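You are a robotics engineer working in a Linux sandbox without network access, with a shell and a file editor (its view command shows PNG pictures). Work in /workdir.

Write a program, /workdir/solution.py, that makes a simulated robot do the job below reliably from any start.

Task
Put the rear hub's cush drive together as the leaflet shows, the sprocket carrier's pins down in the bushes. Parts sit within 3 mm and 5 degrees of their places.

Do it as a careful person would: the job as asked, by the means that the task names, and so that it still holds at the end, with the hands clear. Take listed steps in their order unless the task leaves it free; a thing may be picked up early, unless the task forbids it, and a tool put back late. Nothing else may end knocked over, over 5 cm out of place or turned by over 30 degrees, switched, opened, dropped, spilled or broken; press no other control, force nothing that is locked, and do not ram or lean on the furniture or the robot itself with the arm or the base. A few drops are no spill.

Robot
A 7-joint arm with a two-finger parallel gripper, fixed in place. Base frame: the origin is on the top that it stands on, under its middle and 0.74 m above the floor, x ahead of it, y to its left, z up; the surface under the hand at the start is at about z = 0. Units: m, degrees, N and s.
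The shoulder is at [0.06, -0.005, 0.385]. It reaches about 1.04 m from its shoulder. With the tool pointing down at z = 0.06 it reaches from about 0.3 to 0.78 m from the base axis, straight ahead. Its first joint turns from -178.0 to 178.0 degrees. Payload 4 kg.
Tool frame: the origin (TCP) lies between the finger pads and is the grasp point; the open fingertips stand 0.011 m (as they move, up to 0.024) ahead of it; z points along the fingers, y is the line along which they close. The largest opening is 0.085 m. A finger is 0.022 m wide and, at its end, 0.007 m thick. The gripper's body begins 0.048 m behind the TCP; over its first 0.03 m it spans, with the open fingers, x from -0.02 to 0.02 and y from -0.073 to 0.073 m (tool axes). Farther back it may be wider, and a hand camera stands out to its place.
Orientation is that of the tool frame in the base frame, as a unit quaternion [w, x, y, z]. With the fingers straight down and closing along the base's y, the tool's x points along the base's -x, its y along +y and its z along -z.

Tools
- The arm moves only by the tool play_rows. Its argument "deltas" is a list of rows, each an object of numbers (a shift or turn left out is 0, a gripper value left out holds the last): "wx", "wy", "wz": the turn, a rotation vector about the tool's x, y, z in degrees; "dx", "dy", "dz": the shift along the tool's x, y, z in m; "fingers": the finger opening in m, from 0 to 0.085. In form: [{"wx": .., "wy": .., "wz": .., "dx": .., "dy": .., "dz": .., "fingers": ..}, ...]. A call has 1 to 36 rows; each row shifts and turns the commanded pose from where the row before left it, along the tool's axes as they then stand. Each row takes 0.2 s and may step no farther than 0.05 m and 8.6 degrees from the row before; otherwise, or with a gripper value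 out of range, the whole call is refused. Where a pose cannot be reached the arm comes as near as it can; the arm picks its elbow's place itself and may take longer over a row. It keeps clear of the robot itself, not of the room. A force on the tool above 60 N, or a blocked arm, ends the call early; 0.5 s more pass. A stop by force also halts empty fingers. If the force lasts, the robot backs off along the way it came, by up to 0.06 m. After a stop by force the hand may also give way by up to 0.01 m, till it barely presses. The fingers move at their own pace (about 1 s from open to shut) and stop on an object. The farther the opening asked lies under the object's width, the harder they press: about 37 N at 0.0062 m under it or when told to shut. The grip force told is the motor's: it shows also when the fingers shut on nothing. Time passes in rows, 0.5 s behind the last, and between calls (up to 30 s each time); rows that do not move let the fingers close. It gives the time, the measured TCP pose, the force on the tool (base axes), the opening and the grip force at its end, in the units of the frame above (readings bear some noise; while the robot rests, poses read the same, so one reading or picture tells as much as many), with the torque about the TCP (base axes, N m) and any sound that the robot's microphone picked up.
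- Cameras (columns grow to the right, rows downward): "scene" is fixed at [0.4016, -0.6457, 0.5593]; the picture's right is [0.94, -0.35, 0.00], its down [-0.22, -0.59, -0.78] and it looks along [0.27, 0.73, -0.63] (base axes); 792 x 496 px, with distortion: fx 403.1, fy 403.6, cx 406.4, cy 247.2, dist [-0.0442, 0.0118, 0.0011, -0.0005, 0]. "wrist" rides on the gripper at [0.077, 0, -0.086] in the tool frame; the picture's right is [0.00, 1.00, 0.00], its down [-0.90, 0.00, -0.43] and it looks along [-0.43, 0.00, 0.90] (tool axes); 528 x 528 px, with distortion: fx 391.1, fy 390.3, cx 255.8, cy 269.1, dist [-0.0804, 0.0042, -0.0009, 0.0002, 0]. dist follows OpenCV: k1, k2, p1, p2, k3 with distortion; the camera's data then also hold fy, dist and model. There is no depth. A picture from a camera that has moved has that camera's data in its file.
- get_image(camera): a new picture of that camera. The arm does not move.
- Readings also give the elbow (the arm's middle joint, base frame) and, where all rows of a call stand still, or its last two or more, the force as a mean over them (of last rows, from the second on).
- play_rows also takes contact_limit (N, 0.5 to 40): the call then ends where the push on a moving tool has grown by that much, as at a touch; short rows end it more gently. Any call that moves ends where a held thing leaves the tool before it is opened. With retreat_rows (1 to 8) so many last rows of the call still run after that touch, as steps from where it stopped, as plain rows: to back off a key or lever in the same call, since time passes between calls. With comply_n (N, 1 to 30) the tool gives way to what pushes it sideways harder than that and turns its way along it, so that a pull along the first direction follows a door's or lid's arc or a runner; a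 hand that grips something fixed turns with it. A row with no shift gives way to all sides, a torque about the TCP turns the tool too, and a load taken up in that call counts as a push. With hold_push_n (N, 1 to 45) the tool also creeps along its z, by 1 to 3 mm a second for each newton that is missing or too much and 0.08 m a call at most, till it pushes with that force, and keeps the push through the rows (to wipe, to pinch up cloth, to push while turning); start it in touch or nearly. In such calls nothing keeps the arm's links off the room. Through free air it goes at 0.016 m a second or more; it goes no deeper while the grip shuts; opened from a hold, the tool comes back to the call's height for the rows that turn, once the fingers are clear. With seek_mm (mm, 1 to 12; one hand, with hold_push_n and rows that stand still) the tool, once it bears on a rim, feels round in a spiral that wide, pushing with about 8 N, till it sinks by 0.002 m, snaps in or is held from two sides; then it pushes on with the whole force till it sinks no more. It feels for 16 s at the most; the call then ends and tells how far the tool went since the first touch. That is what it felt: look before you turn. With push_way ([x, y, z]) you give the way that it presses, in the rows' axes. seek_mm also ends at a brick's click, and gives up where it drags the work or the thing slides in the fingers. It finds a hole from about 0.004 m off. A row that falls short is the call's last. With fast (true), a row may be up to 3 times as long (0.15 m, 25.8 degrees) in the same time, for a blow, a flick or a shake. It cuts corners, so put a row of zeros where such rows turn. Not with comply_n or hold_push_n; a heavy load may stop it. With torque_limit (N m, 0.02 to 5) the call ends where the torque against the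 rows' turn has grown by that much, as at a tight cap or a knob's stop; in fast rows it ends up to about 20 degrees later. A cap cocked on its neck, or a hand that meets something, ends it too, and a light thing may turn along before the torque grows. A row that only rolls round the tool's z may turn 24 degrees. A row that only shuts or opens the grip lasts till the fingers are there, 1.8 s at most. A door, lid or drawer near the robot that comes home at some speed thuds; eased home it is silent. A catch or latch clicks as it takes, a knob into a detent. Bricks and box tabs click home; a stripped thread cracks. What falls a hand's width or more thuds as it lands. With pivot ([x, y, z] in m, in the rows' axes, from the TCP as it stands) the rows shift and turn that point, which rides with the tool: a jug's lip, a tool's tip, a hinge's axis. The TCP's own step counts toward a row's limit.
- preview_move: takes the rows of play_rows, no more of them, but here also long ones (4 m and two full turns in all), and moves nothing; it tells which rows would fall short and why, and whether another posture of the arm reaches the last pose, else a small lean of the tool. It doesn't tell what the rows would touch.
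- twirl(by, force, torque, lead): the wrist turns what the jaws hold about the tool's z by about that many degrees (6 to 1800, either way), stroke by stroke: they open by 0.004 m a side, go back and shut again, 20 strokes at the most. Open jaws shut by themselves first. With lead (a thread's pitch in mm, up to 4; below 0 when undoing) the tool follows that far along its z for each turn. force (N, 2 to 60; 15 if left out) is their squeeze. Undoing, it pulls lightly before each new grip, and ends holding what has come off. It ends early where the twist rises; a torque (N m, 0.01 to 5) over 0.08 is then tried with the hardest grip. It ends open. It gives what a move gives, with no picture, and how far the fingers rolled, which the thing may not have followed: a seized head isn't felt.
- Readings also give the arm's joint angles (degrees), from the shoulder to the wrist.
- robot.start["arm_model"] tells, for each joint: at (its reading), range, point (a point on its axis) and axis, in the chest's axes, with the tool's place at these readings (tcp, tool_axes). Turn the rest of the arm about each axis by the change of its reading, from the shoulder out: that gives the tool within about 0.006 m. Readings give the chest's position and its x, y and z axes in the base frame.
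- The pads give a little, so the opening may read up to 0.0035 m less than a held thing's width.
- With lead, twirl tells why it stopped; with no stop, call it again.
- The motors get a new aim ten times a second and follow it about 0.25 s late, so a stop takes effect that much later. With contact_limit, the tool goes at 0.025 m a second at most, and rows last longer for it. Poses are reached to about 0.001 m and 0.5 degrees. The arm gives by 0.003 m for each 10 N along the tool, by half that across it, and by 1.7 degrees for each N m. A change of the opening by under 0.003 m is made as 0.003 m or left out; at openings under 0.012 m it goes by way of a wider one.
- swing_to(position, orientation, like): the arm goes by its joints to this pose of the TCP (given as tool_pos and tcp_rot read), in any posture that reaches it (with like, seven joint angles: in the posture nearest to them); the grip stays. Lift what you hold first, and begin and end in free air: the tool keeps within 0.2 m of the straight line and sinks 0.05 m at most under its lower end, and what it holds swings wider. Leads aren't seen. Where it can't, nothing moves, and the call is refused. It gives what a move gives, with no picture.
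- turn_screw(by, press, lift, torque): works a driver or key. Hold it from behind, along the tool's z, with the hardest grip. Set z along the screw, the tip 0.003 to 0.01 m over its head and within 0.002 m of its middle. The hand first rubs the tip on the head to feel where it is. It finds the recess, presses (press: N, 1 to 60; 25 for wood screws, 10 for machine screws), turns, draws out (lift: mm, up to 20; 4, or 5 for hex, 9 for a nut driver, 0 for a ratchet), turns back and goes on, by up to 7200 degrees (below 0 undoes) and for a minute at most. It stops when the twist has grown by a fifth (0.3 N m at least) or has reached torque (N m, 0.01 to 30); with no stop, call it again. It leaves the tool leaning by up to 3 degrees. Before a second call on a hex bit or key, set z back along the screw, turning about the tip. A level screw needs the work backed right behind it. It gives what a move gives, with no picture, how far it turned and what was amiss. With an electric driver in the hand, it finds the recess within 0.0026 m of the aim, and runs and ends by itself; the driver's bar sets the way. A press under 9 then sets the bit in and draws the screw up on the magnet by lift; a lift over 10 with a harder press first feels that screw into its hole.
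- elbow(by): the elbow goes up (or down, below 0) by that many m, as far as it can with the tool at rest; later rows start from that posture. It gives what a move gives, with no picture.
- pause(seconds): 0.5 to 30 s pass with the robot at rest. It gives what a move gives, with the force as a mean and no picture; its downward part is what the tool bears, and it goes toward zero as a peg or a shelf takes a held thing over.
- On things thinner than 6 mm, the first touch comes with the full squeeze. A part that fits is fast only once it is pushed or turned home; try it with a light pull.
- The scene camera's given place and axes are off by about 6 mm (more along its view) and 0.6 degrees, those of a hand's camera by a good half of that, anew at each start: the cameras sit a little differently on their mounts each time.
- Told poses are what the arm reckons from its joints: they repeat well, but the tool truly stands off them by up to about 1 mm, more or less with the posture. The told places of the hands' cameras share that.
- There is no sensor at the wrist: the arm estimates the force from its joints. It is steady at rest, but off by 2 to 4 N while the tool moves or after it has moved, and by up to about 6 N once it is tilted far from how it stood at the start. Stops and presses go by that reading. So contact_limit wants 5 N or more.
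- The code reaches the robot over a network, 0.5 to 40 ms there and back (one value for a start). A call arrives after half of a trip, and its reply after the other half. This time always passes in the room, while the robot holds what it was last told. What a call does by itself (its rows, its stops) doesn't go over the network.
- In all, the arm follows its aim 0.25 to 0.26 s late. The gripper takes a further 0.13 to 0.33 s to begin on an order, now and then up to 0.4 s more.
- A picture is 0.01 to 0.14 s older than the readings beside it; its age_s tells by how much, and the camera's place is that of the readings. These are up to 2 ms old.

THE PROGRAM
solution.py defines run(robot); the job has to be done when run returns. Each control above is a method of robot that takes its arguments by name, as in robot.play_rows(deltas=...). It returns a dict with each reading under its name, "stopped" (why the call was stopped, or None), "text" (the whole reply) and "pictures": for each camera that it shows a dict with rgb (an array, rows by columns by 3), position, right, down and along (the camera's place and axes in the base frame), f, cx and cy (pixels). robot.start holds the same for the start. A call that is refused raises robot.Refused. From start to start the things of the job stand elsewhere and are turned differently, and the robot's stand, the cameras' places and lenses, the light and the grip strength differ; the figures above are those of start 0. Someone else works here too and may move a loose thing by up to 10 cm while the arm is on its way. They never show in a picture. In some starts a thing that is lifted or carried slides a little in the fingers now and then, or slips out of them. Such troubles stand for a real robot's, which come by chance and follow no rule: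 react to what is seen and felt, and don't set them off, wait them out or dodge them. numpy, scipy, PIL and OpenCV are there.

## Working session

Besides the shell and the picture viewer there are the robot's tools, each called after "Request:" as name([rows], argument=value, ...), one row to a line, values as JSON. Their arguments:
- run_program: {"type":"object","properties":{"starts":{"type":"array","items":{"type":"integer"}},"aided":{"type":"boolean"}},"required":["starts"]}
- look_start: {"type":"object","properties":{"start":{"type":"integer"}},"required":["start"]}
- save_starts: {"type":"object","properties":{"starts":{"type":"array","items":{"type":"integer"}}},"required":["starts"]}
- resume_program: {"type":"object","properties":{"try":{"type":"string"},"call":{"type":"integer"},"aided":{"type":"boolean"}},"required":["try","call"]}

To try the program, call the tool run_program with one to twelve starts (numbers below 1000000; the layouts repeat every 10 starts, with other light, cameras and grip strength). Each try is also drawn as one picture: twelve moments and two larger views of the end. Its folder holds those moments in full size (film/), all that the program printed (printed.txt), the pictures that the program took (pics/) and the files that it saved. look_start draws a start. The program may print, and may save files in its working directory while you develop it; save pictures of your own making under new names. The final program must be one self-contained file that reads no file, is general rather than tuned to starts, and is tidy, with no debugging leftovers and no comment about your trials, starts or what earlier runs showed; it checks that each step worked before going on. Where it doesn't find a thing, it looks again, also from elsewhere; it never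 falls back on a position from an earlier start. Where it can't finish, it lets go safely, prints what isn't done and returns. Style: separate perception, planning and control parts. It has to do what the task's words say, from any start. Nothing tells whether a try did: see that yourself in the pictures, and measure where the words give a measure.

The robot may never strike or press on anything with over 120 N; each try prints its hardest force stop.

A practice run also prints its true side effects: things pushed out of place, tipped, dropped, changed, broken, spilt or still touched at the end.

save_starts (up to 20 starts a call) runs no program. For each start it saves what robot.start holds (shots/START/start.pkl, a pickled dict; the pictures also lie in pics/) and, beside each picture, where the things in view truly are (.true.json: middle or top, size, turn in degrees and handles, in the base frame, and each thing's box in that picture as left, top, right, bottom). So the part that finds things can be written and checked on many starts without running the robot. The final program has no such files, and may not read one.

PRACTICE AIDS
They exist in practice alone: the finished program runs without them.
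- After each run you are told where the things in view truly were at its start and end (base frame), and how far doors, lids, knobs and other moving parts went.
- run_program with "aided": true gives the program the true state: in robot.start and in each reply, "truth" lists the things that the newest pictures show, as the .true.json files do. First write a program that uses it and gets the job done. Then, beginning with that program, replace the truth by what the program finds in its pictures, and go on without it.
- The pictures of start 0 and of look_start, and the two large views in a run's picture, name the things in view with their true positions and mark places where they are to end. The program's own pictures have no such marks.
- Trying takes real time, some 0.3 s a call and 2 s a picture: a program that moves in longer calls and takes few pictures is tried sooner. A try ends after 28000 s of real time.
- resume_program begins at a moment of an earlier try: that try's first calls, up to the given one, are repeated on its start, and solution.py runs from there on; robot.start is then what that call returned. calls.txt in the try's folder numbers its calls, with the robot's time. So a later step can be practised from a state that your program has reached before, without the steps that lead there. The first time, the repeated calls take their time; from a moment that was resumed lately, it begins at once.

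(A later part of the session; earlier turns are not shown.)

```bash
cd /workdir && cat src/a_model.py
```

```text
"""Assemble a rear hub's cush drive in the leaflet's order.

The brass tube goes into the hub's centre, five bushes into its pockets, the
sprocket carrier's pins into the bushes and the black spacer into the carrier.
Lengths are in metres and angles in degrees, in the robot's base frame.
"""
from contextlib import suppress
from dataclasses import dataclass, replace
from functools import lru_cache
from itertools import chain, product

import cv2
import numpy as np
from scipy.optimize import least_squares
from scipy.spatial.transform import Rotation


# =============================================================================
# The kit and the hand
# =============================================================================

@dataclass(frozen=True)
class Kind:
    """A kind of part. Its own frame has z along the axis, with 0 at mid-height."""
    name: str
    radius: float       # where it is gripped
    length: float
    bore: float         # radius
    grip_depth: float = 0.0


TUBE = Kind("brass distance tube", 0.013, 0.038, 0.0084, 0.015)
BUSH = Kind("cush bush", 0.015, 0.030, 0.0064, 0.014)
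SPACER = Kind("black axle spacer", 0.0155, 0.036, 0.0088, 0.014)
CARRIER = Kind("sprocket carrier", 0.025, 0.050, 0.0158, 0.013)
HUB = Kind("rear wheel hub", 0.0717, 0.032, 0.0141)
SMALL_KINDS = (TUBE, BUSH, SPACER)

CHAMFER = 0.001
BOARD_SIZE = np.array([0.58, 0.29])
BOARD_TOP = 0.012
HUB_TOP = BOARD_TOP + HUB.length
HUB_FLANGE = 0.084          # radius
POCKET_CIRCLE = 0.0473      # radius; the carrier's pins share it
POCKET_DEPTH = 0.020
PIN_LENGTH = 0.018
SPACER_DEPTH = 0.024        # of its seat in the carrier's boss
SPROCKET_RADIUS = 0.079
SPROCKET_FACE = 0.008       # height in the carrier's frame
LEAFLET_WIDTH, LEAFLET_HEIGHT, LEAFLET_RUN, LEAFLET_DEPTH = 0.422, 0.265, 0.155, 0.2

FULL_OPENING = 0.085
PAD_HALF_WIDTH = 0.011
UP = np.array([0.0, 0.0, 1.0])


def unit(v):
    return v / np.maximum(np.linalg.norm(v, axis=-1, keepdims=True), 1e-12)


def turn(axes, angles):
    return Rotation.from_euler(axes, angles, degrees=True).as_matrix()


def wrap(angle, period=360.0):
    return (angle + period / 2) % period - period / 2


def ramp(value, zero, one):
    return np.clip((value - zero) / (one - zero), 0.0, 1.0)


def count_near(places, point, within):
    return sum(np.linalg.norm(point[..., :2] - place[:2], axis=-1) < within for place in places)


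def spokes(count, phase=0.0):
    """Unit vectors spread evenly round the z axis."""
    a = np.radians(phase + np.arange(count) * 360.0 / count)
    return np.stack([np.cos(a), np.sin(a), np.zeros(count)], axis=1)


def frame_along(axis):
    """A frame whose z is this axis and whose y is level."""
    y = unit(np.cross(UP, axis)) if abs(axis[2]) < 0.99999 else np.array([0.0, 1.0, 0.0])
    return np.column_stack([np.cross(y, axis), y, axis])


@dataclass(eq=False)
class Body:
    """A part and its pose. On the hub and the carrier, x points at a pocket or a pin."""
    kind: Kind
    pos: np.ndarray
    rot: np.ndarray
    mark: float = 1.0       # how well the last picture bore it out

    @property
    def axis(self):
        return self.rot[:, 2]

    @property
    def tilt(self):
        return np.degrees(np.arccos(min(abs(self.axis[2]), 1.0)))

    @property
    def yaw(self):
        return np.degrees(np.arctan2(self.rot[1, 0], self.rot[0, 0]))

    @property
    def half_height(self):
        tilt = np.radians(self.tilt)
        return self.kind.radius * np.sin(tilt) + self.kind.length / 2 * np.cos(tilt)

    def to_world(self, points):
        return np.asarray(points) @ self.rot.T + self.pos

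    def out_of(self, origin, axes):
        """This body, given in a frame, as seen from outside that frame."""
        return Body(self.kind, origin + axes @ self.pos, axes @ self.rot)

    def into(self, origin, axes):
        return Body(self.kind, (self.pos - origin) @ axes, axes.T @ self.rot)

    def drums(self):
        """Coaxial cylinders (radius, low end, high end) that enclose the body."""
        half = self.kind.length / 2
        if self.kind is CARRIER:
            return [(CARRIER.radius, 0.0, half), (SPROCKET_RADIUS, PIN_LENGTH - half, SPROCKET_FACE + 0.002),
                    (POCKET_CIRCLE + 0.008, -half, 0.0)]
        if self.kind is HUB:
            return [(HUB.radius, -half, half), (HUB_FLANGE, -half, 0.008 - half)]
        return [(self.kind.radius, -half, half)]

    def outline_points(self):
        return self.to_world(np.vstack([radius * spokes(int(12 + 250 * radius)) + z * UP
                                        for radius, low, high in self.drums() for z in (low, high)]))

    def distance(self, points):
        offset = points - self.pos
        along = offset @ self.axis
        across = np.sqrt(np.maximum(np.einsum("...i,...i", offset, offset) - along ** 2, 0.0))
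        return np.min([corner_distance(across - radius, np.abs(along - (low + high) / 2) - (high - low) / 2)
                       for radius, low, high in self.drums()], axis=0)


def corner_distance(*gaps):
    """Signed distance from a solid, given the signed gaps to its faces along square axes."""
    outside = np.sqrt(sum(np.maximum(gap, 0.0) ** 2 for gap in gaps))
    return outside + np.minimum(np.max(gaps, axis=0), 0.0)


@dataclass(eq=False)
class Footprint:
    """A place and a direction on the bench."""
    xy: np.ndarray
    yaw: float

    def local(self, points):
        return (points - np.append(self.xy, 0.0)) @ turn("z", self.yaw)

    def to_world(self, points):
        return np.asarray(points) @ turn("z", self.yaw).T + np.append(self.xy, 0.0)


class Board(Footprint):
    """The board under the hub: its middle, with x along its length."""

    def margin(self, points):
        """How far inside the outline points lie, seen from above."""
        return -corner_distance(*np.moveaxis(np.abs(self.local(points)[..., :2]) - BOARD_SIZE / 2, -1, 0))

    def distance(self, points):
        return corner_distance(-self.margin(points), points[..., 2] - BOARD_TOP)


class Leaflet(Footprint):
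    """The leaflet on its stand: the middle of its foot, with x the way that it leans."""

    def distance(self, points):
        x, y, z = np.moveaxis(self.local(points), -1, 0)
        face = (z * LEAFLET_RUN - x * LEAFLET_HEIGHT) / np.hypot(LEAFLET_RUN, LEAFLET_HEIGHT)
        return np.max([face, np.abs(y) - LEAFLET_WIDTH / 2, z - LEAFLET_HEIGHT], axis=0)


class StandPlate:
    """The plate at the arm's foot, which juts out over the bench."""
    MIDDLE, HALF_SIZE = np.array([-0.0125, 0.0375, 0.0775]), np.array([0.1475, 0.1725, 0.0225])

    def distance(self, points):
        return corner_distance(*np.moveaxis(np.abs(points - self.MIDDLE) - self.HALF_SIZE, -1, 0))


@dataclass(eq=False)
class Seat:
    """Where a part is to end, and the height at which it begins to go in."""
    target: Body
    mouth: float

    def holds(self, part):
        """Whether a part is at the target, as closely as one picture can tell."""
        offset = part.pos - self.target.pos
        return (np.hypot(*offset[:2]) < 0.004 and abs(offset[2]) < 0.004 and part.tilt < 4
                and (part.kind is not CARRIER or abs(wrap(part.yaw - self.target.yaw, 72)) < 5))


def seats_of(hub):
    """The seats, in the leaflet's order."""
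    def seat(kind, xy, foot, mouth):
        return Seat(Body(kind, np.append(xy, foot + kind.length / 2), turn("z", hub.yaw)), mouth)

    floor = HUB_TOP - POCKET_DEPTH
    bush_top = floor + BUSH.length
    boss_top = bush_top - PIN_LENGTH + CARRIER.length
    return [seat(TUBE, hub.pos[:2], floor, HUB_TOP),
            *[seat(BUSH, p[:2], floor, HUB_TOP) for p in hub.to_world(POCKET_CIRCLE * spokes(5))],
            seat(CARRIER, hub.pos[:2], bush_top - PIN_LENGTH, bush_top),
            seat(SPACER, hub.pos[:2], boss_top - SPACER_DEPTH, boss_top)]


class Scene:
    """What is known to stand on the bench."""

    def __init__(self):
        self.hub = self.board = self.leaflet = None
        self.loose = []
        self.filled = set()     # indices into the seats
        self.misgrips = []      # tool poses at which a grasp has failed
        self.put_aside = []     # places to which parts were shifted

    @property
    def seats(self):
        return seats_of(self.hub)

    def fitted(self):
        return [seat.target for index, seat in enumerate(self.seats) if index in self.filled] if self.hub else []

    def bodies(self, without=None):
        return [body for body in [self.hub, *self.fitted(), *self.loose] if body is not None and body is not without]

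    def large_bodies(self):
        return [body for body in self.bodies() if body.kind not in SMALL_KINDS]

    def platforms(self):
        """The large bodies on which a part can come to lie."""
        covered = any(body.kind is CARRIER for body in self.fitted())
        return [body for body in self.large_bodies() if not (covered and body.kind is HUB)]

    def fixtures(self):
        return [thing for thing in (StandPlate(), self.board, self.leaflet) if thing]

    def solids(self, without=None):
        return self.fixtures() + self.bodies(without)

    def wanted(self):
        """The kind of part for each empty seat."""
        return [seat.target.kind for index, seat in enumerate(self.seats) if index not in self.filled]

    def free_seats(self, kind, without=None):
        """The empty seats for a kind that no loose part lies across."""
        def blocked(target):
            return any(target.distance(part.outline_points()).min() < 0.002 for part in self.loose if part is not without)

        return [index for index, seat in enumerate(self.seats)
                if seat.target.kind is kind and index not in self.filled and not blocked(seat.target)]

    def exposed(self, filled):
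        """Those of some filled seats that the carrier does not cover."""
        return {index for index in filled if self.seats[index].target.kind in (CARRIER, SPACER)} or filled

    def recognise(self, part):
        """The loose part that is this one measured anew, or None."""
        alike = [other for other in self.loose if other.kind is part.kind and abs(other.axis @ part.axis) > 0.9]
        return next((other for other in alike if np.linalg.norm(other.pos - part.pos) < 0.02), None)

    def missing(self):
        """The kinds of which fewer parts are known than there are empty seats."""
        wanted, known = self.wanted(), [part.kind for part in self.loose]
        return {kind for kind in wanted if known.count(kind) < wanted.count(kind)}


def fingertip_reach(opening):
    """How far the fingertips stand ahead of the TCP."""
    return float(np.interp(opening, [0.03, 0.05, 0.07, FULL_OPENING], [0.0238, 0.0211, 0.0162, 0.011]))


def finger_boxes(opening):
    """Boxes (x range, y range, z range) round both fingers, from the tips back, in the tool frame."""
    inner, tip = opening / 2, fingertip_reach(opening)
    finger = [((-PAD_HALF_WIDTH, PAD_HALF_WIDTH), (inner, inner + 0.0075), (tip - 0.04, tip)),
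              ((-0.008, 0.008), (inner + 0.0075, inner + 0.0135), (tip - 0.04, tip - 0.006)),
              ((-0.014, 0.014), (inner, inner + 0.028), (tip - 0.062, tip - 0.04)),
              ((-0.02, 0.02), (0.0, 0.066 + 0.2 * inner), (-0.1, tip - 0.062))]
    return [(x, (side * y[0], side * y[1]), z) for x, y, z in finger for side in (1, -1)]


HAND_BOXES = [((-0.038, 0.038), (-0.038, 0.038), (-0.14, -0.07)),       # gripper body
              ((-0.058, -0.03), (-0.02, 0.02), (-0.14, -0.095)),        # its connector
              ((0.04, 0.1), (-0.014, 0.014), (-0.114, -0.08)),          # hand camera
              ((0.03, 0.08), (-0.048, 0.048), (-0.18, -0.14)),          # vision module
              ((-0.045, 0.045), (-0.045, 0.045), (-0.35, -0.14))]       # wrist
CAMERA_IN_TOOL = np.array([0.077, 0.0, -0.086])
```

```bash
cd /workdir && cat src/b_perception.py
```

```text
# =============================================================================
# Perception
#
# Things are found by colour, then measured by fitting the edges of their
# models to the pictures of the hand camera.
# =============================================================================

# A picture's channels are the logarithms of brightness, red over green and green over blue.
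# An edge's contrast tells how they change on crossing it outward.
BRIGHTER, REDDER, YELLOWER, ANY = np.array([[1.0, 0, 0], [0, 1.0, 0], [0, 0, 1.0], [0, 0, 0]])


class Picture:
    """A picture of the hand camera. The mount is a shared correction of the camera's told place."""

    def __init__(self, data, mount, hand):
        self.mount, self.hand = mount, hand
        left, _, right = np.linalg.svd(np.array([data["right"], data["down"], data["along"]], float).T)
        self.told = np.array(data["position"], float), left @ right
        self.focal = np.array([data["f"], data.get("fy", data["f"])], float)
        self.centre = np.array([data["cx"], data["cy"]], float)
        self.distortion = np.array(data.get("dist", np.zeros(5)), float)
        rgb = cv2.GaussianBlur(data["rgb"].astype(np.float32), (0, 0), 0.7)
        red, green, blue = np.moveaxis(np.log(rgb + 16), -1, 0)
        self.channels = np.dstack([np.log(rgb.mean(axis=2) + 16), red - green, green - blue])
        self.size = np.array(rgb.shape[1::-1])
        self.fingers = np.zeros(rgb.shape[:2], np.uint8)
        for box in finger_boxes(hand[2]):
            corners = self.project(hand[0] + np.array(list(product(*box))) @ hand[1].T)
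            cv2.fillConvexPoly(self.fingers, cv2.convexHull(np.round(corners).astype(np.int32)), 1)
        self.fingers = cv2.dilate(self.fingers, np.ones((5, 5), np.uint8))

    @property
    def position(self):
        return self.told[0] + self.told[1] @ self.mount[:3]

    @property
    def axes(self):
        return self.told[1] @ Rotation.from_rotvec(self.mount[3:]).as_matrix()

    def project(self, points):
        seen = (points - self.position) @ self.axes
        x, y = np.moveaxis(np.clip(seen[..., :2] / np.maximum(seen[..., 2:], 1e-3), -1.3, 1.3), -1, 0)
        k1, k2, p1, p2, k3 = self.distortion
        r2 = x * x + y * y
        gain = 1 + r2 * (k1 + r2 * (k2 + r2 * k3))
        return self.centre + self.focal * np.stack([x * gain + 2 * p1 * x * y + p2 * (r2 + 2 * x * x),
                                                    y * gain + 2 * p2 * x * y + p1 * (r2 + 2 * y * y)], axis=-1)

    def onto(self, pixel, height):
        """The point at a height that a pixel shows."""
        flat = cv2.undistortPoints(np.reshape((pixel - self.centre) / self.focal, (1, 1, 2)), np.eye(3), self.distortion)
        ray = self.axes @ np.append(flat, 1.0)
        return self.position + ray * (height - self.position[2]) / min(ray[2], -1e-3)

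    def scale(self, point):
        """Pixels to the metre at a point."""
        return self.focal[0] / max((point - self.position) @ self.axes[:, 2], 0.02)

    def shows(self, pixels):
        """Which pixels lie within the picture and off the fingers."""
        x, y = np.moveaxis(np.clip(np.round(pixels), 0, self.size - 1).astype(int), -1, 0)
        return (np.minimum(pixels, self.size - 1 - pixels).min(axis=-1) > 3) & (self.fingers[y, x] == 0)

    def sees(self, points, blockers):
        """Which points are in plain view."""
        rays = points + np.geomspace(0.003, 0.1, 14)[:, None, None] * unit(self.position - points)
        seen = self.shows(self.project(points))
        for blocker in blockers:
            seen &= blocker.distance(rays).min(axis=0) > -0.0005
        return seen

    def in_the_way(self, things, body):
        """Those of the things that might hide some of a body."""
        size = np.linalg.norm(body.outline_points() - body.pos, axis=1).max()
        line = np.linspace(body.pos, self.position, 30)
        return [thing for thing in things if thing is not None and thing is not body and thing.distance(line).min() < size]

    def sample(self, pixels, image=None):
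        image = self.channels if image is None else image
        grid = pixels.astype(np.float32).reshape(-1, pixels.shape[-2], 2)
        values = [cv2.remap(image, part, None, cv2.INTER_LINEAR, borderMode=cv2.BORDER_REPLICATE)
                  for part in np.array_split(grid, len(grid) // 30000 + 1)]
        return np.concatenate(values).reshape(pixels.shape[:-1] + image.shape[2:])


# --- edge models --------------------------------------------------------------

def circle(radius, height, contrast, centre=(0.0, 0.0), count=32, far_rise=0.0):
    """Edge points round a circle in a body's frame.

    A row holds the point, the tangent, the outward direction, the contrast, and how
    much higher the edge shows where it is on the side away from the eye.
    """
    out = spokes(count)
    return np.hstack([[*centre[:2], height] + radius * out, np.cross(UP, out), out, np.tile([*contrast, far_rise], (count, 1))])


def bolt_head(angle):
    """Edge points on the six flats of a bolt on the sprocket."""
    flats = circle(0.005, SPROCKET_FACE, YELLOWER, count=6, far_rise=0.005)
    edges = np.repeat(flats, 3, axis=0)
    edges[:, :3] += np.tile([-0.0017, 0.0, 0.0017], 6)[:, None] * edges[:, 3:6]
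    edges[:, :9] = (edges[:, :9].reshape(-1, 3) @ turn("z", angle + 30).T).reshape(-1, 9)
    edges[:, :3] += 0.054 * spokes(1, angle)
    return edges


@lru_cache(maxsize=None)
def face_edges(kind):
    """The edges on a part's top face."""
    top = kind.length / 2
    if kind is HUB:
        edges = [circle(0.0227, top, -REDDER), circle(0.0174, top, REDDER),
                 circle(0.0668, top, BRIGHTER, count=60), circle(HUB.radius, top, -BRIGHTER, count=60)]
        for pocket in POCKET_CIRCLE * spokes(5):
            edges += [circle(0.0165, top, BRIGHTER, pocket, 24), circle(0.0202, top, -BRIGHTER, pocket, 24)]
    elif kind is CARRIER:
        edges = [circle(kind.bore, top, BRIGHTER, far_rise=-0.0005), circle(0.0498, SPROCKET_FACE - 0.001, YELLOWER, count=60, far_rise=-0.0047)]
        edges += [circle(0.0034, SPROCKET_FACE - 0.001, YELLOWER + BRIGHTER / 2, hole, 8) for hole in 0.0654 * spokes(15)]
        edges += [bolt_head(angle) for angle in range(36, 360, 72)]
    elif kind is BUSH:
        edges = [circle(0.01355, top, BRIGHTER, count=36), circle(0.0083, top, -BRIGHTER, count=20),
                 circle(kind.bore, top, BRIGHTER, count=12)]
    else:
        edges = [circle(kind.bore, top, ANY, count=20)]
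    return np.vstack(edges)


def cylinder_edges(kind, eye):
    """The edges of a small part for an eye at or above its mid-height, in its own frame."""
    contrast, blur = {TUBE: (-YELLOWER, 0.0003), BUSH: (ANY, 0.0), SPACER: (BRIGHTER, 0.00015)}[kind]
    radius, half, away = kind.radius - blur, kind.length / 2 - CHAMFER, max(np.hypot(*eye[:2]), 1e-6)
    face_on = (eye[2] - half) / np.hypot(away, eye[2] - half)
    edges = [face_edges(kind)] if face_on > 0.3 else []
    for end in (1, -1):
        rim = circle(radius, end * half, contrast)
        side_seen = rim[:, 6:9] @ eye > radius
        rim[side_seen, 6:9] = end * UP
        rim[~side_seen, 6:9] += UP
        if end < 0 or kind is not BUSH or face_on <= 0.3:
            edges.append(rim[side_seen != (end * eye[2] > half)])
    if away > radius:
        for side in (1, -1):
            out = spokes(1, np.degrees(np.arctan2(eye[1], eye[0]) + side * np.arccos(radius / away)))[0]
            count = int(11 * np.sqrt(1 - face_on ** 2))
            edges += [np.r_[radius * out + z * UP, UP, out, contrast, 0.0] for z in np.linspace(-half, half, count + 2)[1:-1]]
    return np.vstack(edges)


def facing(body, eye):
    """A small part's frame with z towards the end that is nearer to an eye."""
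    return body.rot if (eye - body.pos) @ body.axis >= 0 else body.rot * [1, -1, -1]


def edges_of(body, eye):
    """The edges that a body shows to an eye, in the base frame."""
    if body.kind in SMALL_KINDS:
        rot = facing(body, eye)
        edges = cylinder_edges(body.kind, (eye - body.pos) @ rot)
    else:
        rot, edges = body.rot, face_edges(body.kind).copy()
        edges[:, 2] += edges[:, 12] * (np.sum(((eye - body.pos) @ rot - edges[:, :3]) * edges[:, 6:9], axis=1) < 0)
    return np.hstack([body.pos + edges[:, :3] @ rot.T, edges[:, 3:6] @ rot.T, edges[:, 6:9] @ rot.T, edges[:, 9:12]])


def skin_of(body, eye):
    """Points on a small part's visible side and on its visible face."""
    kind, rot = body.kind, facing(body, eye)
    eye = (eye - body.pos) @ rot
    out = spokes(5 * 12, np.degrees(np.arctan2(eye[1], eye[0])))[[-8, -4, 0, 4, 8]]
    side = np.vstack([kind.radius * out + z * kind.length * UP for z in (-0.25, 0.0, 0.25)])
    face = (kind.radius + kind.bore) / 2 * spokes(12) + kind.length / 2 * UP
    face_on = unit(eye - kind.length / 2 * UP)[2]
    return body.pos + side[:15 * (face_on < 0.96)] @ rot.T, body.pos + face[:12 * (face_on > 0.3)] @ rot.T


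def trace(picture, edges):
    """Where edges fall in a picture, and their outward normals there."""
    pixels, along, outward = (picture.project(edges[:, :3] + 1e-4 * step) for step in (0, edges[:, 3:6], edges[:, 6:9]))
    normals = unit((along - pixels)[:, ::-1] * [1, -1])
    return pixels, normals * np.where(np.sum((outward - pixels) * normals, axis=1) < 0, -1, 1)[:, None]


def clarity_of(strength):
    """How sure an edge of some strength is, from 0 to 1."""
    return np.maximum(strength - 0.03, 0) / (np.abs(strength) + 0.1)


def nearby_edges(picture, pixels, normals, contrast, reach):
    """For each edge point, how far along its normal the picture shows that edge, and how clearly."""
    def size(change):
        return np.where(contrast.any(axis=1), np.sum(change * contrast, axis=-1), np.linalg.norm(change * [1, 2, 2], axis=-1))

    offsets = np.arange(-np.ceil(2 * reach) - 3, np.ceil(2 * reach) + 4) / 2
    left, right = (picture.sample(pixels + offsets[:, None, None] * normals + normals[:, ::-1] * side) for side in ([1, -1], [-1, 1]))
    profile, offsets = (left + right) / 2, offsets[3:-3, None]
    strength = size(profile[4:] - profile[:-4])
    before, here, after = strength[:-2], strength[1:-1], strength[2:]
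    clarity = np.where((here >= before) & (here > after), clarity_of(here - 1.5 * np.abs(size(left - right)[3:-3])), 0)
    places = offsets + np.clip(0.25 * (before - after) / np.minimum(before - 2 * here + after, -1e-6), -0.5, 0.5)
    best = np.argmax(clarity * (1 - 0.4 * (offsets / reach) ** 2), axis=0), np.arange(len(pixels))
    return places[best], clarity[best]


def leeway(shift, lift, tip, spin):
    """A prior from the expected errors: level and vertical shift, and turn about level and vertical axes."""
    return np.diag(1 / np.array([shift, shift, lift, *np.radians([tip, tip, spin])]) ** 2)


def edge_equations(body, picture, blockers, reach, round_only):
    """Rows for the edge points of a body: how each moves with its shift and turn, how far it is off, and its weight.

    Distances in the picture count in units of the reach, which is given in pixels.
    """
    edges = edges_of(body, picture.position)
    if round_only:
        edges = edges[np.abs(np.sum((edges[:, :3] - body.pos) * edges[:, 3:6], axis=1)) < 1e-6]
    points, (pixels, normals) = edges[:, :3], trace(picture, edges)
    misses, clarity = nearby_edges(picture, pixels, normals, edges[:, 9:], reach)
    slopes = np.sum((picture.project(points + 1e-5 * np.eye(3)[:, None]) - pixels) * normals, axis=-1).T * 1e5
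    weights = clarity * picture.sees(points, blockers) * min(reach, 2.0) ** 2
    return np.column_stack([slopes / reach, np.cross(points - body.pos, slopes) / reach, misses / reach, weights])


def fit(body, pictures, blockers, reach, prior, round_only=False):
    """The body moved onto its edges, which are sought within a reach that shrinks from the given one.

    The prior weighs shifts along, and turns about, the base axes.
    """
    drift, hiding = np.zeros(6), [picture.in_the_way(blockers, body) for picture in pictures]
    for reaches in np.geomspace([max(reach * picture.scale(body.pos), 2.5) for picture in pictures], 1.5, 5):
        rows = np.vstack([edge_equations(body, *view, round_only) for view in zip(pictures, hiding, reaches)])
        jacobian, misses, step = rows[:, :6], rows[:, 6], np.zeros(6)
        for strictness in (1, 2, 3):
            weights = rows[:, 7] / (1 + (strictness * (misses - jacobian @ step)) ** 2)
            step = np.linalg.solve((jacobian.T * weights) @ jacobian + prior, jacobian.T @ (weights * misses) - prior @ drift)
        body = Body(body.kind, body.pos + step[:3], Rotation.from_rotvec(step[3:]).as_matrix() @ body.rot)
        drift += step
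    return body


def support(body, picture, blockers):
    """A body's edges, which of them are in view, and how well the picture bears out each, from 0 to 1."""
    edges = edges_of(body, picture.position)
    misses, clarity = nearby_edges(picture, *trace(picture, edges), edges[:, 9:], 2.0)
    seen = picture.sees(edges[:, :3], picture.in_the_way(blockers, body))
    return edges, seen, seen * clarity * np.exp(-0.5 * (misses / (0.6 + 0.0002 * picture.scale(body.pos))) ** 2)


def share_in_view(body, picture, blockers):
    return support(body, picture, blockers)[1].mean()


def agreement(body, picture, blockers=()):
    """The mean support of a body's edges. It takes half of them in view for a full mark."""
    _, seen, marks = support(body, picture, blockers)
    return marks.sum() / max(seen.sum(), len(seen) / 2)


def fit_spun(body, picture, blockers, reach, prior):
    """Fit a hub or a carrier whose turn about its axis is not known yet."""
    body = fit(body, [picture], blockers, reach, prior, round_only=True)
    spun = [Body(body.kind, body.pos, body.rot @ turn("z", spin)) for spin in range(0, 72, 2)]
    return fit(max(spun, key=lambda option: agreement(option, picture)), [picture], blockers, 0.002, prior)


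# --- the bench ----------------------------------------------------------------

def rings_in(picture, likeness, height, inner, outer):
    """The middles of level rings of some colour at a height, best first."""
    cell = inner / 8
    steps = np.arange(-0.5, 0.5, cell)
    points = np.stack([*np.meshgrid(steps, steps), np.zeros((len(steps),) * 2)], axis=-1) + picture.onto(picture.centre, height)
    pixels = picture.project(points)
    view = (picture.shows(pixels) * picture.sample(pixels, likeness.astype(np.float32))).astype(np.float32)
    radius = cell * np.hypot(*np.meshgrid(*[np.arange(-int(1.5 * outer / cell), int(1.5 * outer / cell) + 1)] * 2))
    ring = (radius > inner) & (radius < outer)
    rest = (radius < 0.85 * inner) | ((radius > 1.15 * outer) & (radius < 1.5 * outer))
    response = cv2.filter2D(view, -1, (ring / ring.sum() - rest / rest.sum()).astype(np.float32))
    peaks = (response == cv2.dilate(response, np.ones(ring.shape, np.uint8))) & (response > 0.25)
< truncated lines 282-417 >
... change[..., 2]])
    clarity = clarity_of(strength - 0.8 * np.abs(np.roll(strength, 4, axis=1)))
    return np.array([[cv2.dilate(one, cv2.getStructuringElement(cv2.MORPH_CROSS, (3, 3))) for one in sort] for sort in clarity])


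def rough_matches(picture, spot, kinds, attitudes):
    """Slide the outlines of small parts round a spot. Yields (part, pixel) for the best: upright, tipped, tipped crosswise."""
    half, slide = 40, 16
    middle, zoom = picture.project(spot), 650 / picture.scale(spot)
    grid = middle + np.stack(np.meshgrid(*[np.arange(-half - 0.25, half + 0.5, 0.5)] * 2), axis=-1) / zoom
    patch = cv2.resize(picture.sample(grid), None, fx=0.5, fy=0.5, interpolation=cv2.INTER_AREA)
    maps = edge_maps(patch) * picture.shows(grid[::2, ::2])
    if np.sum(maps[1, :, 12:-12, 12:-12].max(axis=0) > 0.45) < 100:
        return
    windows = np.lib.stride_tricks.sliding_window_view(maps, (2 * slide + 1,) * 2, axis=(2, 3))
    for kind in kinds:
        if kind is TUBE and np.sum(patch[..., 2] - patch[..., 1] > 0.18) < 40:
            continue
        matches = []
        for rot in attitudes:
            part = Body(kind, spot, rot)
            edges = edges_of(part, picture.position)
            pixels, normals = trace(picture, edges)
            x, y = np.clip(np.round((pixels - middle) * zoom).astype(int) + half - slide, 0, 2 * (half - slide)).T
            contrast = edges[:, 9:]
            sort = np.where(contrast.any(axis=1), np.abs(contrast).argmax(axis=1), 1)
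            direction = np.round(np.arctan2(*normals.T[::-1]) * 8 / np.pi).astype(int) + 8 * (contrast.sum(axis=1) < 0)
            _, score, _, best = cv2.minMaxLoc(windows[sort, direction % 16, y, x].mean(axis=0))
            matches.append((score, part, middle + (np.array(best) - slide) / zoom))
        upright, others = matches[0], sorted(matches[1:], key=lambda match: -match[0])
        crosswise = next(match for match in others if abs(match[1].axis @ others[0][1].axis) < 0.6)
        yield from (match[1:] for match in (upright, others[0], crosswise) if match[0] > 0.36)


def rests_flat(part):
    """Whether a part stands or lies level on the board or the bench."""
    foot = part.pos[2] - part.half_height
    return min(abs(foot), abs(foot - BOARD_TOP)) < 0.002 and abs(wrap(part.tilt, 90)) < 1


def resting_prior(part):
    return leeway(0.005, 1e-5, 0.01, 10) if rests_flat(part) else leeway(0.005, 0.005, 8, 8)


def spots_in_view(picture, scene, height, farthest):
    """Points at a height over the board and the bench round it, each with its distance from the hub or the carrier."""
    steps = [np.arange(-side / 2 - 0.26, side / 2 + 0.27, 0.04) for side in BOARD_SIZE]
    spots = scene.board.to_world(list(product(*steps, [height])))
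    spots = spots[(np.linalg.norm(spots - picture.position, axis=1) < farthest) & picture.sees(spots, scene.fixtures())]
    return zip(spots, np.min([np.linalg.norm(spots[:, :2] - body.pos[:2], axis=1) for body in scene.large_bodies()], axis=0))


def placements(part, pixel, picture, scene):
    """A part that shows at a pixel, as it could rest on the board, on the bench or across the board's edge."""
    for floor in (BOARD_TOP, 0.0):
        guess = replace(part, pos=picture.onto(pixel, floor + part.half_height))
        margin = scene.board.margin(guess.pos)
        if any(thing.distance(guess.pos) < 0.006 for thing in [scene.hub, *scene.fixtures()]):
            continue
        if margin > -0.004 if floor else margin < -0.006:
            yield guess, resting_prior(guess)
        if floor and -0.016 < margin < 0.004:
            yield guess, leeway(0.005, 0.005, 15, 15)


def find_small_parts(picture, scene):
    """Candidates for the small parts on the board and the bench."""
    kinds = [kind for kind in SMALL_KINDS if kind in scene.wanted()]
    attitudes = [np.eye(3)] + [frame_along(axis) for axis in spokes(24)[:12]]
    for spot, distance in spots_in_view(picture, scene, 0.022, 0.6):
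        for part, pixel in rough_matches(picture, spot, kinds, attitudes) if distance > 0.07 else ():
            for guess, prior in placements(part, pixel, picture, scene):
                seen = fit(guess, [picture], scene.large_bodies(), 0.003, prior)
                yield seen
                if seen.kind is BUSH and seen.tilt > 45 and agreement(seen, picture) > 0.24:
                    # a shadow or a gleam along its side may have been taken for its outline
                    for aside in (0.005, -0.005):
                        yield fit(replace(seen, pos=seen.pos + aside * seen.rot[:, 1]), [picture], [], 0.002, prior)


def find_carrier(picture, scene):
    """Candidates for the carrier, found by its yellow sprocket."""
    _, red, yellow = np.moveaxis(picture.channels, -1, 0)
    leaning = [np.eye(3)] + [Rotation.from_rotvec(15 * axis, degrees=True).as_matrix() for axis in spokes(6)]
    for centre in rings_in(picture, ramp(yellow - red, 0.12, 0.25), 0.05, 0.05, 0.075):
        line = np.linspace(centre, picture.position, 30)
        if scene.board.margin(centre) < -0.2 or any(thing.distance(line).min() < 0 for thing in scene.fixtures()):
            continue
        for rot, height in product(leaning, (0.044, 0.07)):
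            guess = Body(CARRIER, picture.onto(picture.project(centre), height) - SPROCKET_FACE * rot[:, 2], rot)
            carrier = fit_spun(guess, picture, [], 0.008, leeway(0.01, 0.01, 5, 5))
            yield on_its_pins(carrier, picture, scene)
            if agreement(carrier, picture) > 0.42:
                return


def on_its_pins(carrier, picture, scene):
    """A carrier that is about level just over the board, fitted again at the height that it must have."""
    height = BOARD_TOP + CARRIER.length / 2 + 0.04 * np.radians(carrier.tilt)
    if carrier.tilt > 4 or abs(carrier.pos[2] - height) > 0.012 or scene.board.margin(carrier.pos) < 0:
        return carrier
    top = picture.onto(picture.project(carrier.pos + SPROCKET_FACE * carrier.axis), height + SPROCKET_FACE)
    return fit(replace(carrier, pos=top - SPROCKET_FACE * carrier.axis), [picture], [], 0.003, leeway(0.005, 0.0001, 2, 5))


def overlap(part, other, picture):
    """The share of the smaller of two parts' outlines that the other covers in a picture."""
    hulls = [cv2.convexHull(picture.project(body.outline_points()).astype(np.float32)) for body in (part, other)]
    return cv2.intersectConvexConvex(*hulls)[0] / max(min(map(cv2.contourArea, hulls)), 1.0)


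def belief(part, picture, blockers):
    """How sure a picture is of a part that was not expected there: by its whole outline and its colours."""
    if part.kind is CARRIER:
        return agreement(part, picture)
    edges, seen, marks = support(part, picture, blockers)
    sure = marks.sum() / max(seen.sum(), 1) * ramp(seen.mean(), 0.65, 0.85) * colour_match(part, picture, blockers)
    sure *= 1.0 if rests_flat(part) else 0.8
    if sure and not len(skin_of(part, picture.position)[1]):
        along, across = edges[:, 6:9] @ part.axis, edges[:, 6:9] @ np.cross(part.axis, picture.position - part.pos)
        borders = [along > 0.5, along < -0.5, (abs(along) < 0.5) & (across > 0), (abs(along) < 0.5) & (across < 0)]
        weakest = sorted(marks[border].sum() / max(border.sum(), 1) for border in borders)
        sure *= ramp(weakest[0] if part.kind is BUSH else weakest[1], 0.04, 0.16)
    return sure


def measure_at_rest(body, picture, blockers, prior=None):
    """A body measured anew close to where it was, or None if it does not show there."""
    seen = fit(body, [picture], blockers, 0.004, resting_prior(body) if prior is None else prior)
    colour = colour_match(seen, picture, blockers) if body.kind in SMALL_KINDS else 1.0
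    seen.mark = agreement(seen, picture, blockers) * (0.6 + 0.4 * colour)
    return seen if seen.mark > 0.2 else None


def measure_in_hand(part, picture):
    """The tool-frame pose of a part between the pads, where it may have slid or swung; None if it does not show."""
    position, axes, _ = picture.hand
    frame = np.kron(np.eye(2), axes)
    prior = frame @ np.diag(1 / np.array([0.002, 0.0004, 0.003, *np.radians([0.5, 4, 4])]) ** 2) @ frame.T
    held, best, best_mark = part.into(position, axes), None, 0.24
    for swing in (0, 15, -15):
        for slide in (0.0, 0.005, 0.01):
            guess = held.out_of(np.zeros(3), turn("y", swing)).out_of(position - slide * UP, axes)
            seen = fit(guess, [picture], [], 0.003, prior)
            if agreement(seen, picture) > best_mark:
                best, best_mark = seen.into(position, axes), agreement(seen, picture)
        if best_mark > 0.35:
            break
    return best


def follow_parts(picture, scene):
    """Measure the known loose parts anew and forget those that ought to show but don't. Gives those that show."""
    shown = []
    for part in list(scene.loose):
        blockers = scene.solids(without=part)
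        in_view = share_in_view(part, picture, blockers) * (np.linalg.norm(part.pos - picture.position) < 0.45)
        seen = measure_at_rest(part, picture, blockers) if in_view > 0.4 else None
        if seen or in_view > 0.8:
            scene.loose.remove(part)
        if seen:
            scene.loose.append(seen)
            shown.append(seen)
    return shown


def update_parts(picture, scene):
    """Bring the scene's loose parts up to date: follow the known ones, then add those that are new."""
    shown = follow_parts(picture, scene)

    def same_thing(part, other):
        if CARRIER in (part.kind, other.kind):
            return part.kind is other.kind
        return overlap(part, other, picture) > 0.3 if other in shown else np.linalg.norm(part.pos - other.pos) < 0.025

    def admit(candidates):
        blockers = scene.fixtures() + scene.large_bodies()
        rated = [replace(part, mark=belief(part, picture, blockers)) for part in candidates]
        for part in sorted(rated, key=lambda part: -part.mark):
            rivals = [other for other in scene.loose if same_thing(part, other)]
            least = 0.21 + 0.15 * ramp(-scene.board.margin(part.pos), 0.08, 0.2)
            if part.mark > max([least] + [rival.mark + 0.03 for rival in rivals if rival in shown]):
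                scene.loose = [other for other in scene.loose if other not in rivals] + [part]
                shown.append(part)

    if CARRIER in scene.wanted() and not any(part.kind is CARRIER and part.mark > 0.35 for part in shown):
        admit(find_carrier(picture, scene))
    admit(find_small_parts(picture, scene))
    for kind in SMALL_KINDS:
        surplus = sorted((part for part in scene.loose if part.kind is kind), key=lambda part: -part.mark)[scene.wanted().count(kind):]
        scene.loose = [part for part in scene.loose if part not in surplus or part.mark > 0.35]


# --- on top of the hub and the carrier --------------------------------------------

def shows_seated(picture, scene, seat):
    """Whether a picture from close above shows a part right down in a seat."""
    sight = picture.position - seat.target.pos
    if np.linalg.norm(sight) > 0.36 or unit(sight)[2] < 0.7:
        return False
    blockers = [scene.hub, *scene.fitted()]
    seen = fit(seat.target, [picture], blockers, 0.003, leeway(0.001, 0.003, 1, 5))
    return agreement(seen, picture, blockers) > 0.32 and seat.holds(seen)


def update_seats(pictures, scene, indices, needed):
    """Count those of some seats as filled that enough of the pictures show so."""
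    for index in sorted(set(indices) - scene.filled):
        seat = scene.seats[index]
        ready = seat.target.kind in (TUBE, BUSH) or scene.filled >= set(range(index))
        if ready and sum(shows_seated(picture, scene, seat) for picture in pictures) >= needed:
            scene.filled.add(index)
            scene.loose = [part for part in scene.loose if np.linalg.norm(part.pos - seat.target.pos) > 0.015]


def register(picture, body, blockers):
    """Shift a picture's camera so that it shows a resting body just where that is known to be."""
    seen = measure_at_rest(body, picture, blockers, leeway(0.003, 0.002, 0.01, 2))
    if seen:
        picture.told = picture.told[0] + body.pos - seen.pos, picture.told[1]


def fallen_candidates(picture, scene, under):
    """The likeliest small parts, in any attitude, that one picture shows on a body. Their depth is uncertain."""
    kinds = [kind for kind in SMALL_KINDS if kind in scene.wanted()]
    attitudes = [np.eye(3)] + [frame_along(axis) for axis in spokes(24)[:12]]
    attitudes += [frame_along(unit(axis + rise * UP)) for axis in spokes(12) for rise in (0.6, 1.7)]
    spots = under.pos + [[x, y, 0.028] for x, y in product(np.arange(-0.1, 0.11, 0.033), repeat=2) if np.hypot(x, y) < 0.115]
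    found = []
    for spot in spots[picture.shows(picture.project(spots))]:
        for part, pixel in rough_matches(picture, spot, kinds, attitudes):
            seen = fit(replace(part, pos=picture.onto(pixel, spot[2])), [picture], [], 0.003, leeway(0.01, 0.01, 15, 15))
            found.append(replace(seen, mark=agreement(seen, picture) * (0.3 + 0.7 * colour_match(seen, picture, []))))
    return sorted(found, key=lambda part: -part.mark)[:25]


def find_fallen_parts(pictures, scene, under):
    """The small parts on a body that pictures from several sides agree on."""
    blockers = [*scene.large_bodies(), *scene.fitted()]

    def mark(part):
        marks = [agreement(part, picture, blockers) * (0.3 + 0.7 * colour_match(part, picture, blockers)) for picture in pictures]
        return (np.mean(marks) + np.min(marks)) / 2

    def rough_mark(part):
        return sum(nearby_edges(picture, *trace(picture, edges), edges[:, 9:], 4.0)[1].mean()
                   for picture in pictures for edges in [edges_of(part, picture.position)])

    found = []
    for picture in pictures:
        for part in fallen_candidates(picture, scene, under):
            heights = under.pos[2] + np.arange(-0.004, 0.052, 0.005)
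            guess = max((replace(part, pos=picture.onto(picture.project(part.pos), z)) for z in heights), key=rough_mark)
            seen = fit(guess, pictures, blockers, 0.004, leeway(0.01, 0.01, 15, 15))
            found.append(replace(seen, mark=mark(seen)))
    return sorted(found, key=lambda part: -part.mark)


def update_fallen_parts(pictures, scene, under):
    """Bring up to date what lies on a body, from pictures that show it from several sides."""
    scene.loose = [part for part in scene.loose if part.kind is CARRIER or rests_flat(part)
                   or np.linalg.norm(part.pos[:2] - under.pos[:2]) > 0.11]
    for part in find_fallen_parts(pictures, scene, under):
        others = [body for body in scene.bodies() if body.kind in SMALL_KINDS]
        if (part.mark > 0.29 and all(np.linalg.norm(part.pos - other.pos) > 0.022 for other in others)
                and all(body.distance(part.pos) > 0.0 for body in scene.large_bodies())):
            scene.loose.append(part)
```

```bash
cd /workdir && sed -n 275,420p src/b_perception.py
```

```text
    pixels = picture.project(points)
    view = (picture.shows(pixels) * picture.sample(pixels, likeness.astype(np.float32))).astype(np.float32)
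    radius = cell * np.hypot(*np.meshgrid(*[np.arange(-int(1.5 * outer / cell), int(1.5 * outer / cell) + 1)] * 2))
    ring = (radius > inner) & (radius < outer)
    rest = (radius < 0.85 * inner) | ((radius > 1.15 * outer) & (radius < 1.5 * outer))
    response = cv2.filter2D(view, -1, (ring / ring.sum() - rest / rest.sum()).astype(np.float32))
    peaks = (response == cv2.dilate(response, np.ones(ring.shape, np.uint8))) & (response > 0.25)
    return points[peaks][np.argsort(-response[peaks])][:4]


def find_hub(picture):
    """The hub, found by the red seal round its centre, or None."""
    _, red, yellow = np.moveaxis(picture.channels, -1, 0)
    for centre in rings_in(picture, ramp(red - np.maximum(yellow, 0), 0.1, 0.4), HUB_TOP, 0.0174, 0.0227):
        guess = Body(HUB, centre - HUB.length / 2 * UP, np.eye(3))
        hub = fit_spun(guess, picture, [], 0.004, leeway(0.005, 0.005, 0.01, 5))
        if agreement(hub, picture) > 0.27:
            return hub
    return None


def calibrate(pictures, hub):
    """Correct the pictures' shared camera mount so that they agree on the hub. Gives that hub, or None."""
    mount, marks = pictures[0].mount, HUB.length / 2 * UP + 0.05 * spokes(5)
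    sightings = []
    for picture in pictures:
        seen = find_hub(picture)
        if seen and np.linalg.norm(seen.pos - hub.pos) < 0.04:
            seen.rot = turn("z", hub.yaw + wrap(seen.yaw - hub.yaw, 72))
            sightings.append((picture, picture.project(seen.to_world(marks))))
    if len(sightings) < 4:
        return None

    def hub_at(x, y, yaw):
        return Body(HUB, np.array([x, y, HUB_TOP - HUB.length / 2]), turn("z", yaw))

    def misses(values):
        mount[:] = values[3:]
        points = hub_at(*values[:3]).to_world(marks)
        return np.concatenate([(picture.project(points) - pixels).ravel() for picture, pixels in sightings]
                              + [mount / np.repeat([0.004, 0.008], 3)])

    best = least_squares(misses, [*hub.pos[:2], hub.yaw, *mount], x_scale="jac").x
    if np.abs(misses(best)).max() < 4:
        return hub_at(*best[:3])
    mount[:] = 0.0
    return None


def best_place(pictures, likeness, corners, places, band):
    """Among places [x, y, yaw], that of a flat sheet whose rim is more alike inside than outside; and by how much."""
    corners = np.array(corners, float)
    rim, inward = [], []
    for a, b, c in zip(corners, np.roll(corners, -1, axis=0), np.roll(corners, -2, axis=0)):
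        rim += list(np.linspace(a, b, int(np.linalg.norm(b - a) / 0.035) + 2)[1:-1])
        inward += [unit(c - b)] * (len(rim) - len(inward))
    pairs = np.array(rim) + band * np.array([1, -1])[:, None, None] * np.array(inward)
    images = [likeness(*np.moveaxis(picture.channels, -1, 0)).astype(np.float32) for picture in pictures]
    scores = []
    for some in np.array_split(places, len(places) // 4000 + 1):
        points = np.einsum("nij,smj->snmi", turn("z", some[:, 2]), pairs) + (some * [1, 1, 0])[:, None]
        gain = count = 0
        for picture, image in zip(pictures, images):
            pixels = picture.project(points)
            seen, (inside, outside) = picture.shows(pixels).all(axis=0), picture.sample(pixels, image)
            gain, count = gain + np.sum(seen * (inside - outside), axis=1), count + seen.sum(axis=1)
        scores.append(gain / (count + 0.2 * len(rim)))
    scores = np.concatenate(scores)
    return places[np.argmax(scores)], scores.max()


def settle_place(pictures, likeness, corners, places):
    """The best of some coarsely spaced places, refined; None if the sheet does not show."""
    place, score = best_place(pictures, likeness, corners, places, 0.009)
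    for step in (0.003, 0.001):
        around = np.array(list(product(range(-4, 5), repeat=3))) * [step, step, 150 * step]
        place, score = best_place(pictures, likeness, corners, place + around, 1.5 * step + 0.001)
    return place if score > 0.25 else None


def places_round(centre, yaws, ahead, aside):
    return np.array([[*(centre[:2] + rot[:2, :2] @ offset), yaw]
                     for yaw, rot in zip(yaws, turn("z", yaws)) for offset in product(ahead, aside)])


def find_board(pictures, hub):
    """The board, by the colour that it has round the hub, or None."""
    colour = np.median([picture.sample(picture.project(hub.pos * [1, 1, 0] + BOARD_TOP * UP + 0.105 * spokes(40))[None])[0]
                        for picture in pictures], axis=(0, 1))

    def likeness(bright, red, yellow):
        return ramp(np.hypot(red - colour[1], yellow - colour[2]), 0.25, 0.08) * ramp(bright - colour[0], -1.1, -0.7)

    corners = [[x * BOARD_SIZE[0] / 2, y * BOARD_SIZE[1] / 2, BOARD_TOP] for x, y in ((1, 1), (-1, 1), (-1, -1), (1, -1))]
    offsets = np.arange(-0.06, 0.061, 0.01)
    place = settle_place(pictures, likeness, corners, places_round(hub.pos, np.arange(0.0, 180, 2.5), offsets, offsets))
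    return None if place is None else Board(place[:2], place[2])


def find_leaflet(pictures, board):
    """The leaflet that faces one of the board's sides, by its white margin, or None."""
    def likeness(bright, red, yellow):
        return ramp(bright - np.median(bright), -0.15, 0.3) * ramp(np.hypot(red, yellow), 0.25, 0.12)

    half = LEAFLET_WIDTH / 2
    corners = [[0, -half, 0], [0, half, 0], [LEAFLET_RUN, half, LEAFLET_HEIGHT], [LEAFLET_RUN, -half, LEAFLET_HEIGHT]]
    places = [places_round(board.xy, board.yaw + 90 * side + np.arange(-8.0, 8.1, 2), BOARD_SIZE[side % 2] / 2
                           + np.arange(0.01, 0.15, 0.008), np.arange(-0.15, 0.151, 0.012)) for side in range(4)]
    place = settle_place(pictures, likeness, corners, np.vstack(places))
    return None if place is None else Leaflet(place[:2], place[2])


# --- the loose parts ------------------------------------------------------------

def colour_match(part, picture, blockers):
    """How well a small part's colours show where it is supposed to be, from 0 to 1."""
    def colour(points):
        pixels = picture.project(points[picture.sees(points, picture.in_the_way(blockers, part))])
        return np.median(picture.sample(pixels), axis=0) if len(pixels) > 2 else None

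    side, face = map(colour, skin_of(part, picture.position))
    ring = picture.project(part.pos) + 0.035 * picture.scale(part.pos) * spokes(24)[:, :2]
    shown = [seen for seen in (side, face) if seen is not None]
    if not shown or not picture.shows(ring).any():
        return 0.0
    around = np.median(picture.sample(ring[picture.shows(ring)])[:, 0])
    brass = max(min(ramp(yellow - red, 0.08, 0.18), ramp(yellow + 0.5 * max(bright - 5.1, 0), 0.22, 0.36))
                for bright, red, yellow in shown)
    if part.kind is TUBE:
        return brass
    if part.kind is SPACER:
        dark = ramp(around - face[0], 0.1, 0.35) if side is None else ramp(around - side[0], 0.5, 0.85)
        return dark * ramp(shown[0][2], 0.22, 0.14)
    if face is None:
        return ramp(around - side[0], 0.9, 0.6) * ramp(side[2], 0.24, 0.14)
    return (1 - brass) * ramp(around - face[0], 0.2, 0.5)


def edge_maps(patch):
    """How clearly a patch shows an edge, for 3 sorts of contrast and 16 outward directions."""
    dx, dy = (cv2.Sobel(patch, cv2.CV_32F, *order, scale=0.25) for order in ((1, 0), (0, 1)))
    change = np.array([c * dx + s * dy for c, s, _ in spokes(16).astype(np.float32)])
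    strength = np.stack([change[..., 0], np.linalg.norm(change, axis=-1), change[..., 2]])
    clarity = clarity_of(strength - 0.8 * np.abs(np.roll(strength, 4, axis=1)))
    return np.array([[cv2.dilate(one, cv2.getStructuringElement(cv2.MORPH_CROSS, (3, 3))) for one in sort] for sort in clarity])
```

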